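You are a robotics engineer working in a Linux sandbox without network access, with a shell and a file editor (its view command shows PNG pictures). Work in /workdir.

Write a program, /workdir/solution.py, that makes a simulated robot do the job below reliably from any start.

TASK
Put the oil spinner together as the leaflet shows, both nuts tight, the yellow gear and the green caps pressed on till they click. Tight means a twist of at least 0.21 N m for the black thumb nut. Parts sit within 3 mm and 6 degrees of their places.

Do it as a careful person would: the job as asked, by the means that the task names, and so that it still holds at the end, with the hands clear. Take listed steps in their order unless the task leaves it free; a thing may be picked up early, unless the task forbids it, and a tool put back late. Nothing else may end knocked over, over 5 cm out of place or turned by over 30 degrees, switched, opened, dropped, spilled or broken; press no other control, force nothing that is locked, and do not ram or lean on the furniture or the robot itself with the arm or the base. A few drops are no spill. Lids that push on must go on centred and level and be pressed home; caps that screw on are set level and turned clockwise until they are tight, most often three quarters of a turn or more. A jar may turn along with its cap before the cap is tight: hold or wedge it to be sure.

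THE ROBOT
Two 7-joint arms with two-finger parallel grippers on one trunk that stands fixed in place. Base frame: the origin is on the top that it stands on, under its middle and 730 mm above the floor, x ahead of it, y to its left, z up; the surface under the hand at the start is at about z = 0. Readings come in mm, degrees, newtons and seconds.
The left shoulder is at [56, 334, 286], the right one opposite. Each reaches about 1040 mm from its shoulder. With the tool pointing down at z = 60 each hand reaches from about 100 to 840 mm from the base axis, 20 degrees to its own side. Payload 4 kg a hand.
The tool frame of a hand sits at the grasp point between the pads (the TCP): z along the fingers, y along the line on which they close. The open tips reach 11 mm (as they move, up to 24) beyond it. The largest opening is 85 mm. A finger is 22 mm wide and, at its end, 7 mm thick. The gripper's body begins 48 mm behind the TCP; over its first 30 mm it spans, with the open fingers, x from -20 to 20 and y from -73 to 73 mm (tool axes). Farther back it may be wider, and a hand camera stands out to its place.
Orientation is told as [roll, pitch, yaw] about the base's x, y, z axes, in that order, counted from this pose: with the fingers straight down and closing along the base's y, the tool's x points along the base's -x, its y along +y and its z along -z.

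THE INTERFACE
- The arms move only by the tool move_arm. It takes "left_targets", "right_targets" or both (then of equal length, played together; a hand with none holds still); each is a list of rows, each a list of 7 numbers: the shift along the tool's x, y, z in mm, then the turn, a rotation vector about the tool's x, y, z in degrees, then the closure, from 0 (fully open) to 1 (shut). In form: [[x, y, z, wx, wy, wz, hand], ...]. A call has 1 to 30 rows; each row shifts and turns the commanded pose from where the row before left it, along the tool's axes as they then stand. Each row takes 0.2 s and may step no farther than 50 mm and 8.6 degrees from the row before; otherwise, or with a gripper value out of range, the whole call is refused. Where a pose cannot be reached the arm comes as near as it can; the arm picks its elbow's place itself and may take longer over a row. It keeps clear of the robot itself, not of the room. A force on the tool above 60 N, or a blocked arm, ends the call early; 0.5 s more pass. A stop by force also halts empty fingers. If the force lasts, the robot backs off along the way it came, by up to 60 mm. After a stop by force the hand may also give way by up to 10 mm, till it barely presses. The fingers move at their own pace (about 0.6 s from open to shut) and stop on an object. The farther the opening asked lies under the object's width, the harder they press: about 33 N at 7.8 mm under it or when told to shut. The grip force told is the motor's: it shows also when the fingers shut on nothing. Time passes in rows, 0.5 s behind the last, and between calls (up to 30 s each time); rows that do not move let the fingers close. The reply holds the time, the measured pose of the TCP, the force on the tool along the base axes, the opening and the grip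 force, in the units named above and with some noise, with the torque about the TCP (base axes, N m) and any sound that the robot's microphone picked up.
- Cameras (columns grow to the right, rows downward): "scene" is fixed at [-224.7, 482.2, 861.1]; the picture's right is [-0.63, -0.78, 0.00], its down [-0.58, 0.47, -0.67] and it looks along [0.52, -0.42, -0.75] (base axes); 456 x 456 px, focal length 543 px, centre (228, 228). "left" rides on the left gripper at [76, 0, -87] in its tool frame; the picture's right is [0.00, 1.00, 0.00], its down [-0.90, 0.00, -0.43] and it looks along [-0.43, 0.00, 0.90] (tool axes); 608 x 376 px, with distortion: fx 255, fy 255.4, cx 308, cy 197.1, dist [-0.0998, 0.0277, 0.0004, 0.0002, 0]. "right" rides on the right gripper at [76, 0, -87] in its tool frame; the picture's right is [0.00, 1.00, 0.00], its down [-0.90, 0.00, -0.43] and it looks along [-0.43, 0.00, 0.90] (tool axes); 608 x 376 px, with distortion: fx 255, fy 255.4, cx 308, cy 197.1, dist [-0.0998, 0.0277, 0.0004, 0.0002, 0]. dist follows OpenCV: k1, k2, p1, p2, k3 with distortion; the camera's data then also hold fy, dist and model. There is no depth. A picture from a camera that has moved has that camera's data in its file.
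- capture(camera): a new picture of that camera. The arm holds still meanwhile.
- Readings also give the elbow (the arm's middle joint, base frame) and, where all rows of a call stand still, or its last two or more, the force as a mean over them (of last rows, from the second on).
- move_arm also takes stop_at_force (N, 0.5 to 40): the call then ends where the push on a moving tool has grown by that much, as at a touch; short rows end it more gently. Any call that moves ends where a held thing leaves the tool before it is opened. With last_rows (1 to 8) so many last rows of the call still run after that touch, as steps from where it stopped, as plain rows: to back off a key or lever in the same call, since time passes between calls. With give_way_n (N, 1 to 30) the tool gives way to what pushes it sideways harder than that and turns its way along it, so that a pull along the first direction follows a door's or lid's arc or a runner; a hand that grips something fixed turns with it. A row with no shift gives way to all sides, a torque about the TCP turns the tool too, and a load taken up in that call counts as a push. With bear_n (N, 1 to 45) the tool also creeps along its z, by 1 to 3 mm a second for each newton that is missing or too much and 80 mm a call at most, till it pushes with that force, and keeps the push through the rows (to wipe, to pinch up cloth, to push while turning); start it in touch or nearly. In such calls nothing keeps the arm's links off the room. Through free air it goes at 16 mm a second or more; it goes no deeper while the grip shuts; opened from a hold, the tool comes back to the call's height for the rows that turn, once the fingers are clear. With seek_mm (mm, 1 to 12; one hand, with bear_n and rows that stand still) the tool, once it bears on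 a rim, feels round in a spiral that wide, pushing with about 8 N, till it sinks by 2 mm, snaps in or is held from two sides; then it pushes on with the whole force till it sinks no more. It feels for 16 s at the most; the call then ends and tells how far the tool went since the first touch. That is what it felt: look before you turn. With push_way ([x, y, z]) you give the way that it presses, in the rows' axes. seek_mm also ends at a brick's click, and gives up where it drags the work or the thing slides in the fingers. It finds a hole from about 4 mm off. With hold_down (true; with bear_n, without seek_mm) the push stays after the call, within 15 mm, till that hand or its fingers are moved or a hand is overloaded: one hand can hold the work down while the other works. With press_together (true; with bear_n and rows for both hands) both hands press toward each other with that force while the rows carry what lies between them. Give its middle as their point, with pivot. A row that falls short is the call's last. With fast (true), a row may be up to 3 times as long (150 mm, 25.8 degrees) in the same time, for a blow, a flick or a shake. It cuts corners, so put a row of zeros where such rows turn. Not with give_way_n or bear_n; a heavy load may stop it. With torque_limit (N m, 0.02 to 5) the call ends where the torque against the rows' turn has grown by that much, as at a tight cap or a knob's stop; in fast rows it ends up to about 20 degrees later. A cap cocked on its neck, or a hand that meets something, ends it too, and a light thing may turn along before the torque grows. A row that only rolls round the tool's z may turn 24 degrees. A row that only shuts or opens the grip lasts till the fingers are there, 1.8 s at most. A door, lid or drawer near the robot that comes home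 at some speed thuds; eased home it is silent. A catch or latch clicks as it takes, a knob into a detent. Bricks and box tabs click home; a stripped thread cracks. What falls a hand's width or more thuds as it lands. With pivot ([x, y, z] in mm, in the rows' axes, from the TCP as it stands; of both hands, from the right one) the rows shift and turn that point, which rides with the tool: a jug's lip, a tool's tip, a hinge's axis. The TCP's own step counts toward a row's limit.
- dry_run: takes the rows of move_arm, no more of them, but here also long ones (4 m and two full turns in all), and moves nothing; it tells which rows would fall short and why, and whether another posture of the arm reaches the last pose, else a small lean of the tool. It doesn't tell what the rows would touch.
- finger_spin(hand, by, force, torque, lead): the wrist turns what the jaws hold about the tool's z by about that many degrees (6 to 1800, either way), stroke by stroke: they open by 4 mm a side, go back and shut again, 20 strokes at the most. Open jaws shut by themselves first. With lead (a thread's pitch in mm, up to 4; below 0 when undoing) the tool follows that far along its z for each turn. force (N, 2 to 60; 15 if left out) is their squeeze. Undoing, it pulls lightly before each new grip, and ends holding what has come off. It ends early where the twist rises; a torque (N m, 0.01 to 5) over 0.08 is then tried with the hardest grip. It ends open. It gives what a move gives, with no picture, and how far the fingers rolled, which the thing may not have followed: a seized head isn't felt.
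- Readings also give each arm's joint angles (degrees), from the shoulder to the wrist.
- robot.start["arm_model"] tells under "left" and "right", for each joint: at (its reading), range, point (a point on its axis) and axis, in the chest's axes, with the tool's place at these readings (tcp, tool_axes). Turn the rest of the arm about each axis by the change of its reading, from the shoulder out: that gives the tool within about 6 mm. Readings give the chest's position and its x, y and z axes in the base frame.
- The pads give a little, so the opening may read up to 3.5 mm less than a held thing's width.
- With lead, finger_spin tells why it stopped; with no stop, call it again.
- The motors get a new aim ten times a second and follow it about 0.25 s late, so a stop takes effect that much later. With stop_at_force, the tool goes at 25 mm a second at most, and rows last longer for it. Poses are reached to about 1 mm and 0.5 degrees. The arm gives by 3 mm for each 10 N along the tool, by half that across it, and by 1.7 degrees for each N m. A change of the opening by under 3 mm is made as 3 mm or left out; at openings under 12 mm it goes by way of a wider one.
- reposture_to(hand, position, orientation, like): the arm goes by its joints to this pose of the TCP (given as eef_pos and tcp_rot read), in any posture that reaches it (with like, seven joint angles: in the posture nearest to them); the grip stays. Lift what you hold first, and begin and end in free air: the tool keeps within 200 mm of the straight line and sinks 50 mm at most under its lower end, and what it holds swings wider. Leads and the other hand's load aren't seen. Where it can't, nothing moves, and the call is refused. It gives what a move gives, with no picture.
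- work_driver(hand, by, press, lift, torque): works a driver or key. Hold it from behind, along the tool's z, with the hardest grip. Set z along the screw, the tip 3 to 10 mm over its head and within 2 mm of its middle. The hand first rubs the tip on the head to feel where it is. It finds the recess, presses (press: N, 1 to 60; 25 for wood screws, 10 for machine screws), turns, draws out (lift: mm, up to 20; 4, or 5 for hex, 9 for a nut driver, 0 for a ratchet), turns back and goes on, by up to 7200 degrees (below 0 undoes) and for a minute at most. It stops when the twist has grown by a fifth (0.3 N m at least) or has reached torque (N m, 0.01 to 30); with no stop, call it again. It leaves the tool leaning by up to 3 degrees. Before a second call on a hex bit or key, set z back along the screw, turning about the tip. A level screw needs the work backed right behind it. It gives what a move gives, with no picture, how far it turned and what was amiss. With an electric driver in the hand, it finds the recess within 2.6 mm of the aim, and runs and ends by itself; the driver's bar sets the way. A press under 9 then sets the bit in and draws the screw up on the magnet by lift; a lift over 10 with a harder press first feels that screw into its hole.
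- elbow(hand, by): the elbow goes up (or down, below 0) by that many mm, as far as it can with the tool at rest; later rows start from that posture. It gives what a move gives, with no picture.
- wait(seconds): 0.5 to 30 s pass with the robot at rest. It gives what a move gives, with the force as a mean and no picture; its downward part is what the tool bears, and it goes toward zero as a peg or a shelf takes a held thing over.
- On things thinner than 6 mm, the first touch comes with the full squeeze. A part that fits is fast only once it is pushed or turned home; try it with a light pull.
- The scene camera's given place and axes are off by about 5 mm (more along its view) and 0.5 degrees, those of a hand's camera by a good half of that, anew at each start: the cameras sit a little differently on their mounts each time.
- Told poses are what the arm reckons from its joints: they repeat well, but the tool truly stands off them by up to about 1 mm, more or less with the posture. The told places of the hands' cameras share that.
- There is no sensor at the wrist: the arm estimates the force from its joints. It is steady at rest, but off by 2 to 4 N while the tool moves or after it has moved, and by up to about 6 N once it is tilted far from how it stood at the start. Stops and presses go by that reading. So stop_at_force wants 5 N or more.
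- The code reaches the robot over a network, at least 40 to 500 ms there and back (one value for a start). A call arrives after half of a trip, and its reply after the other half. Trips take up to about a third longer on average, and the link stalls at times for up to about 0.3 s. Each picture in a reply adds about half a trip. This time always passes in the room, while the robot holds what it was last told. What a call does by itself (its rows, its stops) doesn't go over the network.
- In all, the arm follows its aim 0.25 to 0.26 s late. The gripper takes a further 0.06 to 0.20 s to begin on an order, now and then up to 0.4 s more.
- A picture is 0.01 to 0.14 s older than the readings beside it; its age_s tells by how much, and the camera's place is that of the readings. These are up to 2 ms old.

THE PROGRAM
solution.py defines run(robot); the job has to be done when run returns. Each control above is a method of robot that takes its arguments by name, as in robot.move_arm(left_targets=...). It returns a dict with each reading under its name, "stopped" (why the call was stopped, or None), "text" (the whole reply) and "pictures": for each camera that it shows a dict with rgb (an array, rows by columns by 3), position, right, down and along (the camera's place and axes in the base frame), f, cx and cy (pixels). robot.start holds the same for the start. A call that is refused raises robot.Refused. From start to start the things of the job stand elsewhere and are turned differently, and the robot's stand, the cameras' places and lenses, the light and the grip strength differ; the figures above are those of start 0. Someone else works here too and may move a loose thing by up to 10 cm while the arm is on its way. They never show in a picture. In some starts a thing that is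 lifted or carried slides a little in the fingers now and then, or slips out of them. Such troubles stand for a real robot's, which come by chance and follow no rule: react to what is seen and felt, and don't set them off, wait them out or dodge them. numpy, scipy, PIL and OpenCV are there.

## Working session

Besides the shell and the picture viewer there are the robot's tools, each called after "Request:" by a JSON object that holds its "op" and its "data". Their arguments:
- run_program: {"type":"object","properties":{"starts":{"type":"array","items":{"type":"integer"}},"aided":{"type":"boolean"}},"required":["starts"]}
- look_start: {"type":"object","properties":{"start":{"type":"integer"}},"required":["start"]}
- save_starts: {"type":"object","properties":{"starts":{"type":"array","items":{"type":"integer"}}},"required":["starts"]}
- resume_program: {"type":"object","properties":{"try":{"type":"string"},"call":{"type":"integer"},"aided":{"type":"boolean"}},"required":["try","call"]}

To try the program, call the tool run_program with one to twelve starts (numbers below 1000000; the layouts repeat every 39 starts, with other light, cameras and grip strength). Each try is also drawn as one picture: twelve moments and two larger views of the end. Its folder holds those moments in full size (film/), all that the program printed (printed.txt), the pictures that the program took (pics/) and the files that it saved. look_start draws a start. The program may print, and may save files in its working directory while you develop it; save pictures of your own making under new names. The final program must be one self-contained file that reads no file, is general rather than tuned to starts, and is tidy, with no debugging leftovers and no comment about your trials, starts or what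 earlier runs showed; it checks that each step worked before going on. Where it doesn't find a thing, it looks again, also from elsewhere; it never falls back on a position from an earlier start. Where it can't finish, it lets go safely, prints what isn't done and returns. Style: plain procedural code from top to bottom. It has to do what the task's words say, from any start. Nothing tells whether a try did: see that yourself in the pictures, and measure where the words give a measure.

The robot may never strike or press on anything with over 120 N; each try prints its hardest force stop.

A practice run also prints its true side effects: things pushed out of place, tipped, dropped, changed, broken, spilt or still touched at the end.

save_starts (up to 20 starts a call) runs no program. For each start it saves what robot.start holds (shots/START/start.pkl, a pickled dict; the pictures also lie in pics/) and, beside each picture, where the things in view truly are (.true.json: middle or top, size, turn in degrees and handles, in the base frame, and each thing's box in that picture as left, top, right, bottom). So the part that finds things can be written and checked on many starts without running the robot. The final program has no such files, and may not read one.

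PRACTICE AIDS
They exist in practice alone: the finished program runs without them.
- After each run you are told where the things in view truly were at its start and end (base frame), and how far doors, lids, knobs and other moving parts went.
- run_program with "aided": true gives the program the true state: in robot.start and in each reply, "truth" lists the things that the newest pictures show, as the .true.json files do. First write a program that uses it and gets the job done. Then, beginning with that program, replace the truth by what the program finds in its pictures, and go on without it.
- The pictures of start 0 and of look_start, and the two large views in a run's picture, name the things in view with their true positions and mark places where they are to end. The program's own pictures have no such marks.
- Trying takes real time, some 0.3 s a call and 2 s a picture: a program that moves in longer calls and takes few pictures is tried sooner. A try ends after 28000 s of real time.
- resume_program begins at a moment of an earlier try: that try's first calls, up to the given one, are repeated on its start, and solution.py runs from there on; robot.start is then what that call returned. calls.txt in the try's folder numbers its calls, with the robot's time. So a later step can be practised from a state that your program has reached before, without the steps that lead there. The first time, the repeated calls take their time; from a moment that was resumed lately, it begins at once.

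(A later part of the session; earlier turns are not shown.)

```bash
cd /workdir && ls && cat src/p0_head.py && cat src/p1_arm.py
```

```text
cam.py
d_common.py
mont.py
off.py
pics
runs
shots
solution.py
src
start0
t1.py
tab.py
tab2.py
tab3.py
truth.py
tune.py
v
x1.py
x_lib.py
"""Puts the oil spinner together as its leaflet shows.

Lengths are in mm, angles in degrees, forces in N. A pose is a 4 x 4 matrix in the base frame.
A part's own frame has its origin in the middle of its underside.
"""
import cv2
import numpy as np
from scipy.spatial.transform import Rotation

HANDS = ("left", "right")
UP = np.array([0.0, 0.0, 1.0])
TOOL_DOWN = np.diag([-1.0, 1.0, -1.0])

state = {}    # the robot, its last reading, and what is known of its arms and cameras
things = []   # the parts found so far: kind, pose, and the seat that they have been put on


class Trouble(Exception):
    """A step did not work as planned."""


# ---------------------------------------------------------------- the parts' shapes

def cylinder(r, z0, z1, x=0.0, bore=0.0, bevel=0.0, edges="top foot side"):
    return dict(r=r, z0=z0, z1=z1, x=x, bore=bore, bevel=bevel, edges=edges.split())


def block(length, width, z0, z1, bevel=0.0):
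    return dict(half=(length / 2, width / 2), z0=z0, z1=z1, x=0.0, bevel=bevel, edges=["top"])


def hole(r, z, x=0.0):
    return dict(r=r, z0=z, z1=z, x=x, bore=0.0, bevel=0.0, edges=["hole"])


POST_X, SPINDLE_X, WHITE_X, CRANK_X, HANDLE_X = 121.0, -29.0, 1.0, 51.0, 22.5

SHAPES = {
    "base": [block(277.5, 109.6, 0, 14, bevel=3.0),
             cylinder(9.9, 14, 128, -POST_X, edges="side"), cylinder(9.9, 14, 128, POST_X, edges="side"),
             cylinder(3.9, 128, 154, -POST_X, edges="side"), cylinder(3.9, 128, 154, POST_X, edges="side"),
             cylinder(10, 14, 40, SPINDLE_X, edges="side"), cylinder(3.9, 40, 68, SPINDLE_X, edges="side")],
    "pad": [cylinder(27.9, 0, 10, edges="top"), hole(10.8, 10)],
    "tub": [cylinder(70.5, 0, 74, bore=68.2, bevel=1.0, edges="top bore"), cylinder(68, 0, 3, edges="")],
    "bush": [cylinder(10.7, 0, 10, edges="top side"), hole(4.6, 10)],
    "basket": [cylinder(55.5, 0, 46, bore=53, bevel=1.0, edges="top"), cylinder(54, 0, 3, edges=""),
               cylinder(8, 3, 40, edges=""), cylinder(4, 40, 100, edges="")],
    "lid": [cylinder(72, 0, 9.5, edges="top"), cylinder(15.8, 5, 26, edges="top side")],
    "bridge": [block(274, 32, 0, 12), hole(4.6, 12, -POST_X), hole(4.6, 12, POST_X), hole(4.6, 12, SPINDLE_X),
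               cylinder(3.9, 12, 38, WHITE_X, edges="side"), cylinder(3.9, 12, 38, CRANK_X, edges="side")],
    "nut": [cylinder(13.8, 6, 16, edges="top"), cylinder(10, 0, 6, edges=""), hole(4.0, 16)],
    "yellow": [cylinder(12.4, 0, 11.5, edges="top"), cylinder(9, 11.5, 23, bevel=3.7, edges="top side")],
    "white": [cylinder(18.8, 0, 12, edges="top"), hole(4.2, 12)],
    "crank": [cylinder(32.4, 0, 12, edges="top"), hole(4.1, 12), cylinder(6.8, 12, 46, HANDLE_X, bevel=2.8)],
    "cap": [cylinder(8, 0, 18, bevel=4.0)],
}
COUNT = {kind: 2 if kind in ("nut", "cap") else 1 for kind in SHAPES}
TURNED = ("base", "bridge", "crank")    # parts that are not round


# ---------------------------------------------------------------- poses

def make_pose(position, rotation=np.eye(3)):
    pose = np.eye(4)
    pose[:3, :3], pose[:3, 3] = rotation, position
    return pose


def turn(axis, angle):
    return Rotation.from_euler(axis, angle, degrees=True).as_matrix()


def level_pose(x, y, z=0.0, yaw=0.0):
    return make_pose([x, y, z], turn("z", yaw))


def tool_axes(yaw, tilt=0.0):
    """The tool pointing down, turned by yaw, then leant by tilt about the line on which it closes."""
    return turn("z", yaw) @ TOOL_DOWN @ turn("y", tilt)


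def yaw_of(pose):
    return float(np.degrees(np.arctan2(-pose[0, 1], pose[1, 1])))


def wrap(angle):
    return (angle + 180.0) % 360.0 - 180.0


def shifted(pose, x=0.0, y=0.0, z=0.0):
    return make_pose(pose[:3, 3] + [x, y, z], pose[:3, :3])


def carry(pose, points):
    return np.asarray(points) @ pose[:3, :3].T + pose[:3, 3]


def unit(vectors):
    return vectors / (np.linalg.norm(vectors, axis=-1, keepdims=True) + 1e-12)


def apart(a, b):
    """The distance between two poses, seen from above."""
    return float(np.linalg.norm(a[:2, 3] - b[:2, 3]))


# ---------------------------------------------------------------- the arms and what is in their way

CELL, MAP_LOW, MAP_SIZE = 2.0, np.array([-300.0, -900.0]), (620, 1150)
MAST = [((0, 0, 0), (0, 0, 95), 62), ((-95, 0, 115), (40, 0, 115), 40),
        ((-11, 2, 126), (-54, 212, 610), 22), ((-54, 212, 610), (-54, 212, 790), 50)]
PARKED = [0.0, 0.0, 0.0, 30.0, 0.0, 62.0]


def read_arms():
    """Takes the shoulders, link lengths and joint senses from the robot's own model."""
    start = state["robot"].start
    for hand in HANDS:
        model = start["arm_model"][hand]
        point = np.array(model["point"] + [model["tcp"]]) + start["chest position"]
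        state[hand] = dict(
            shoulder=np.array([point[0, 0], point[0, 1], point[1, 2]]),
            links=[np.linalg.norm(point[b] - point[a]) for a, b in ((1, 3), (3, 5), (5, 7))],
            sense=np.sign(model["axis"][0][2]), opening=85.0, parked=False, mount=np.zeros(6), calibrated=False)


def other(hand):
    return HANDS[1 - HANDS.index(hand)]


def tool(hand):
    reading = state["reading"]
    return make_pose(reading[hand + "_eef_pos"], turn("xyz", reading[hand + "_tcp_rot"]) @ TOOL_DOWN)


def opening(hand):
    return state["reading"][hand + "_opening"]


def finger_reach(width):
    """How far the finger tips reach beyond the TCP at an opening."""
    return 57.15 * np.cos(np.arcsin(width / 114.3 - 0.084)) - 32.0


def hand_blocks(width):
    """The hand as boxes (low corner, high corner) in the tool frame."""
    half, tip = width / 2, finger_reach(width)
    boxes = [((-20, -42, -100), (20, 42, -46)), ((-40, -40, -200), (40, 40, -96)), ((-56, -20, -120), (-38, 20, -80)),
             ((40, -15, -120), (96, 15, -79)), ((36, -47, -170), (78, 47, -133))]
    for x, y0, y1, z0, z1 in ((11, half, half + 7.5, tip - 6, tip), (11, half, half + 14, tip - 40, tip - 6),
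                              (19, half, half + 33, tip - 60, tip - 39),
                              (19, half, min(half + 46, 75), tip - 76, tip - 60),
                              (19, half, max(half + 33, 65), tip - 100, tip - 76)):
        boxes += [((-x, y0, z0), (x, y1, z1)), ((-x, -y1, z0), (x, -y0, z1))]
    return np.array(boxes, float)


def box_points(low, high, step=7.0):
    axes = [np.linspace(a, b, int(np.ceil((b - a) / step)) + 1) for a, b in zip(low, high)]
    points = np.stack(np.meshgrid(*axes), -1).reshape(-1, 3)
    return points[((points == low) | (points == high)).any(1)]


def hand_points(width):
    return np.vstack([box_points(low, high, 7.0 if high[2] > -90 else 12.0) for low, high in hand_blocks(width)])


def part_points(kind):
    """Points on a part's underside and top."""
    points = []
    for solid in SHAPES[kind]:
        x, y = solid.get("half") or (solid["r"], solid["r"])
        grid = box_points((-x, -y, 0), (x, y, 0), 6.0)
        if "r" in solid:
            grid *= np.minimum(1, solid["r"] / (np.linalg.norm(grid, axis=1, keepdims=True) + 1e-9))
        points += [grid + [solid["x"], 0, solid["z0"]], grid + [solid["x"], 0, solid["z1"]]]
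    return np.vstack(points)


def cells(points):
    index = np.round((np.asarray(points)[..., :2] - MAP_LOW) / CELL).astype(int)
    return np.clip(index[..., 0], 0, MAP_SIZE[0] - 1), np.clip(index[..., 1], 0, MAP_SIZE[1] - 1)


def disc(radius):
    n = int(round(radius / CELL))
    return cv2.getStructuringElement(cv2.MORPH_ELLIPSE, (2 * n + 1, 2 * n + 1))


def draw_part(heights, kind, pose):
    """Raises a height map to a part's solids."""
    around = np.radians(np.arange(0, 360, 10))
    ring = np.stack([np.cos(around), np.sin(around), 0 * around], 1)
    for solid in SHAPES[kind]:
        if "half" in solid:
            outline = np.array([[1, 1, 0], [1, -1, 0], [-1, -1, 0], [-1, 1, 0]]) * [*solid["half"], 0]
        else:
            outline = ring * solid["r"]
        points = carry(pose, np.vstack([outline + [solid["x"], 0, z] for z in (solid["z0"], solid["z1"])]))
        corners = cv2.convexHull(np.stack(cells(points)[::-1], 1).astype(np.int32))
        mask = np.zeros(MAP_SIZE, np.uint8)
        if solid.get("bore") and pose[2, 2] > 0.99:
            cv2.polylines(mask, [corners], True, 1, 2)
        else:
            cv2.fillConvexPoly(mask, corners, 1)
        np.maximum(heights, points[:, 2].max(), out=heights, where=mask > 0)


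def height_map(without=()):
    """How high things stand over each cell of the table."""
    heights = state["clutter"].copy()
    for thing in things:
        if not any(thing is skipped for skipped in without):
            draw_part(heights, thing["kind"], thing["pose"])
    return heights


def postures(hand, poses):
    """Joint angles, elbows and wrists for tool poses, with the elbow straight above the arm's line."""
    arm = state[hand]
    upper, fore, last = arm["links"]
    wrist = poses[:, :3, 3] - last * poses[:, :3, 2]
    offset = wrist - arm["shoulder"]
    span = np.linalg.norm(offset, axis=1)
    swing = np.arctan2(offset[:, 1], offset[:, 0])
    bend = np.pi - np.arccos(np.clip((upper ** 2 + fore ** 2 - span ** 2) / (2 * upper * fore), -1, 1))
    lean = np.arccos(offset[:, 2] / span) - np.arccos(
        np.clip((upper ** 2 + span ** 2 - fore ** 2) / (2 * upper * span), -1, 1))
    forearm = Rotation.from_euler("ZY", np.stack([swing, lean + bend], 1)).as_matrix()
    rest = forearm.transpose(0, 2, 1) @ poses[:, :3, :3] @ np.diag([-1.0, -1.0, 1.0])
    twist = np.arctan(rest[:, 1, 2] / (rest[:, 0, 2] + 1e-9)) * (np.hypot(rest[:, 0, 2], rest[:, 1, 2]) > 0.03)
    rest = Rotation.from_euler("Z", -twist[:, None]).as_matrix() @ rest
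    nod, roll = np.arctan2(rest[:, 0, 2], rest[:, 2, 2]), np.arctan2(rest[:, 1, 0], rest[:, 1, 1])
    sense = arm["sense"]
    joints = np.degrees(np.stack([sense * swing, lean, 0 * lean, bend, -sense * twist, nod, -sense * roll], 1))
    elbow = arm["shoulder"] + upper * np.stack(
        [np.sin(lean) * np.cos(swing), np.sin(lean) * np.sin(swing), np.cos(lean)], 1)
    return joints, elbow, wrist


def gap_to_line(points, a, b):
    a, b = np.asarray(a, float), np.asarray(b, float)
    along = np.clip((points - a) @ (b - a) / ((b - a) @ (b - a)), 0, 1)
    return np.linalg.norm(points - a - along[..., None] * (b - a), axis=-1)


def reachable(hand, poses, points, slack=0.0):
    """Which tool poses the arm can take, with its links and the given tool points clear of the robot."""
    poses = np.asarray(poses)
    joints, elbow, wrist = postures(hand, poses)
    low = np.array([-150, -14, -1, 12, -50, -110, -162]) - slack * np.array([5, 6, 0, 3, 45, 4, 9])
    high = np.array([150, 110, 1, 142.5, 50, 110, 162]) + slack * np.array([5, 5, 0, 1.5, 45, 4, 9])
    good = ((joints >= low) & (joints <= high)).all(1)
    shoulder, far = state[hand]["shoulder"], state[other(hand)]["shoulder"]
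    share = np.linspace(0, 1, 9)[:, None, None]
    links = np.concatenate([shoulder + share * (elbow - shoulder), elbow + share * (wrist - elbow),
                            wrist + 0.45 * share * (poses[:, :3, 3] - wrist)])
    held = points[::5] @ poses[:, :3, :3].transpose(0, 2, 1) + poses[:, None, :3, 3]
    margin = 14 - 6 * slack
    for a, b, radius in MAST + [(far * [1, 1, 0], far + 440 * UP, 52)]:
        good &= gap_to_line(links, a, b).min(0) > radius + 46 + margin
        good &= gap_to_line(held, a, b).min(1) > radius + margin
    return good & (gap_to_line(held, shoulder * [1, 1, 0], shoulder).min(1) > 50 + margin)


def headroom(poses, points, heights):
    """For each pose, the least height of the tool points over a height map."""
    placed = points @ poses[:, :3, :3].transpose(0, 2, 1) + poses[:, None, :3, 3]
    return (placed[..., 2] - heights[cells(placed)]).min(1)


def crowding(poses, points, heights):
    """A cost for each tool pose: 0 with room all round, rising as things come near, infinite in touch."""
    poses = np.asarray(poses)
    cost = np.zeros(len(poses))
    for margin, price in ((22, 1.0), (12, 2.0), (6, 5.0), (2, np.inf)):
        cost[headroom(poses, points, cv2.dilate(heights, disc(margin))) < 0.2] += price
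    return cost


def plan_route(hand, start, goal, points, heights):
    """Tool poses from start to goal: up, round the shoulder just over what stands there, and down."""
    arm = state[hand]
    upper, fore, last = arm["links"]
    ends = []
    for pose in (start, goal):
        offset = pose[:3, 3] - last * pose[:3, 2] - arm["shoulder"]
        swing = np.degrees(np.arctan2(offset[1], offset[0]))
        tilt = np.degrees(np.arctan2(pose[2, 0], -pose[2, 2]))
        ends.append([np.hypot(*offset[:2]), swing, offset[2], (yaw_of(pose) - swing) % 360, tilt])
    a, b = np.array(ends)
    length = np.hypot(b[0] - a[0], np.radians(b[1] - a[1]) * max(a[0], b[0]))
    count = int(max(length / 12, abs(b[3] - a[3] + b[1] - a[1]) / 4, abs(b[4] - a[4]) / 2, 2)) + 2
    share = np.linspace(0, 1, count)
    radius, swing, rise, yaw, tilt = (a + share[:, None] * (b - a)).T
    axes = np.array([tool_axes(y + s, t) for y, s, t in zip(yaw, swing, tilt)])
    wide = cv2.dilate(heights, disc(14))
    best = None
    for bulge in (0, -90, 90, -200, 200, -330):
        out = radius + bulge * np.minimum(1, 4 * np.minimum(share, 1 - share))
        up = rise.copy()
        for _ in range(3):
            far = np.sqrt(np.maximum((upper + fore - 5) ** 2 - up ** 2, 0))
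            out = np.clip(out, np.minimum(150 + 0.27 * up, far), far)
            up = np.maximum(up, np.sqrt(np.maximum(256 ** 2 - out ** 2, 0)))
            poses = np.tile(np.eye(4), (count, 1, 1))
            poses[:, :3, :3] = axes
            poses[:, :3, 3] = arm["shoulder"] + last * axes[:, :, 2] + np.stack(
                [out * np.cos(np.radians(swing)), out * np.sin(np.radians(swing)), up], 1)
            lack = np.maximum(0, 16 - headroom(poses, points, wide))
            needed = up + lack
            up = (needed - 14 * np.maximum(0, abs(np.arange(count)[:, None] - np.arange(count)) - 2)).max(1)
        poses[:, 2, 3] += up - (needed - lack)
        cost = up.mean() + 0.15 * abs(bulge)
        if lack.max() < 6 and reachable(hand, poses, points, 1.0).all() and (best is None or cost < best[0]):
            best = cost, poses
        if best and best[0] < rise.mean() + 25:
            break
    if best is None:
        return None
    poses = list(best[1])
    first, final = (shifted(end, z=max(0, near[2, 3] - end[2, 3]) * (1.0 if apart(end, near) < 3 else 0.5))
                    for end, near in ((start, poses[0]), (goal, poses[-1])))
    return [first] + poses + [final, goal]


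def command(name, **arguments):
    """Calls the robot and keeps its reading."""
    try:
        reply = getattr(state["robot"], name)(**arguments)
    except state["robot"].Refused as refusal:
        raise Trouble(f"{name} was refused: {refusal}")
    if "left_eef_pos" in reply:
        state["reading"] = reply
    return reply


def send_rows(hand, rows, **options):
    closure = float(np.clip(1 - state[hand]["opening"] / 85.0, 0, 1))
    for first in range(0, len(rows), 30):
        targets = [[*map(float, row), closure] for row in rows[first:first + 30]]
        reply = command("move_arm", **{hand + "_targets": targets}, **options)
        if reply["stopped"] or "out of reach" in reply["text"]:
            break
    return reply


def rows_through(start, poses, step):
    """Rows that lead through the poses; short stretches that run on straight are joined."""
    def between(a, b):
        relative = np.linalg.inv(a) @ b
        return relative[:3, 3], Rotation.from_matrix(relative[:3, :3]).as_rotvec(degrees=True)

    rows, here, index = [], start, 0
    while index < len(poses):
        while index + 1 < len(poses):
            shift, spin = between(here, poses[index + 1])
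            bend = gap_to_line(poses[index][:3, 3], here[:3, 3] + 1e-6, poses[index + 1][:3, 3])
            if np.linalg.norm(shift) > step or np.linalg.norm(spin) > 8.4 or bend > 1.5:
                break
            index += 1
        shift, spin = between(here, poses[index])
        parts = int(np.ceil(max(np.linalg.norm(shift) / step, np.linalg.norm(spin) / 8.4, 1)))
        for part in range(parts):
            rows.append([*Rotation.from_rotvec(-spin * part / parts, degrees=True).apply(shift / parts), *spin / parts])
        here, index = poses[index], index + 1
    return rows


def raise_elbow(hand):
    """The arm swings its elbow out as the tool turns; this brings it back over the arm's line."""
    _, elbow, _ = postures(hand, tool(hand)[None])
    if np.linalg.norm(elbow[0] - state["reading"][hand + "_elbow"]) > 45:
        command("elbow", hand=hand, by=150)


def follow(hand, poses, step=40.0):
    """Moves through free air, and checks that the tool has arrived."""
    while poses:
        turned = np.cumsum([abs(wrap(yaw_of(b) - yaw_of(a))) for a, b in zip([tool(hand)] + poses, poses)])
        count = max(1, int((turned < 90).sum()))
        stretch, poses = poses[:count], poses[count:]
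        reply = send_rows(hand, rows_through(tool(hand), stretch, step))
        error = np.linalg.inv(tool(hand)) @ stretch[-1]
        if reply["stopped"] or np.linalg.norm(error[:3, 3]) > 5 or np.trace(error[:3, :3]) < 2.997:
            raise Trouble(f"the {hand} hand did not arrive ({reply['stopped'] or 'out of reach'})")
        if turned[count - 1] > 10:
            raise_elbow(hand)


def settle(hand, goal, within=0.4):
    """Corrects what the arm has left over on its way to a pose."""
    for _ in range(5):
        if apart(tool(hand), goal) < within and abs(tool(hand)[2, 3] - goal[2, 3]) < 2 * within:
            break
        follow(hand, [goal])


def set_fingers(hand, width):
    state[hand]["opening"] = float(np.clip(width, 0, 85))
    send_rows(hand, [[0] * 6])


def reposture(hand, pose, joints):
    angles = Rotation.from_matrix(pose[:3, :3] @ TOOL_DOWN).as_euler("xyz", degrees=True)
    reply = command("reposture_to", hand=hand, position=pose[:3, 3].tolist(), orientation=angles.tolist(),
                    like=[float(angle) for angle in joints])
    if reply["stopped"]:
        raise Trouble(f"the {hand} arm was stopped: {reply['stopped']}")


def park(hand):
    """Stands the arm upright, out of the other arm's way and out of the scene camera's view."""
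    arm = state[hand]
    if arm["parked"]:
        return
    here = tool(hand)
    roll = float(np.clip(state["reading"][hand + "_joint angles"][6], -150, 150))
    if here[2, 3] < 245 or abs(state["reading"][hand + "_joint angles"][2]) < 25:
        swing = np.degrees(np.arctan2(*(here[:2, 3] - arm["shoulder"][:2])[::-1]))
        travel(hand, ready_pose(hand, np.clip((yaw_of(here) - swing) % 360, 30, 330)))
        roll = state["reading"][hand + "_joint angles"][6]
    pose = make_pose(arm["shoulder"])
    for angle, length in zip(PARKED[1::2], arm["links"]):
        pose = pose @ make_pose([0, 0, 0], turn("y", angle)) @ make_pose([0, 0, length])
    reposture(hand, pose @ make_pose([0, 0, 0], turn("z", 180 - arm["sense"] * roll)), PARKED + [roll])
    arm["parked"] = True


def ready_pose(hand, yaw):
    """High over the table in front of the shoulder, a little toward the robot's middle."""
    x, y, _ = state[hand]["shoulder"]
    return make_pose([x + 310, 0.85 * y, 320], tool_axes(yaw - np.sign(y) * 9))


def wake(hand, yaw=180.0):
    """Makes this arm the one that works; the other one is parked."""
    park(other(hand))
    if state[hand]["parked"]:
        pose = ready_pose(hand, np.clip(yaw % 360, 40, 320))
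        reposture(hand, pose, postures(hand, pose[None])[0][0])
        state[hand]["parked"] = False


def load_points(hand):
    """The hand's points together with those of the part that it holds."""
    points = hand_points(max(opening(hand), state[hand]["opening"]))
    if state["held"]:
        points = np.vstack([points, carry(state["held"]["in_hand"], part_points(state["held"]["kind"]))])
    return points


def travel(hand, goal):
    """Takes the hand, with what it holds, to a pose over all that stands between."""
    if state[hand]["parked"]:
        swing = np.degrees(np.arctan2(*(goal[:2, 3] - state[hand]["shoulder"][:2])[::-1]))
        wake(hand, yaw_of(goal) - swing)
    route = plan_route(hand, tool(hand), goal, load_points(hand), height_map([state["held"]]))
    if route is None:
        raise Trouble(f"the {hand} hand has no way to {np.round(goal[:3, 3])}")
    follow(hand, route, 30.0 if state["held"] else 45.0)
```

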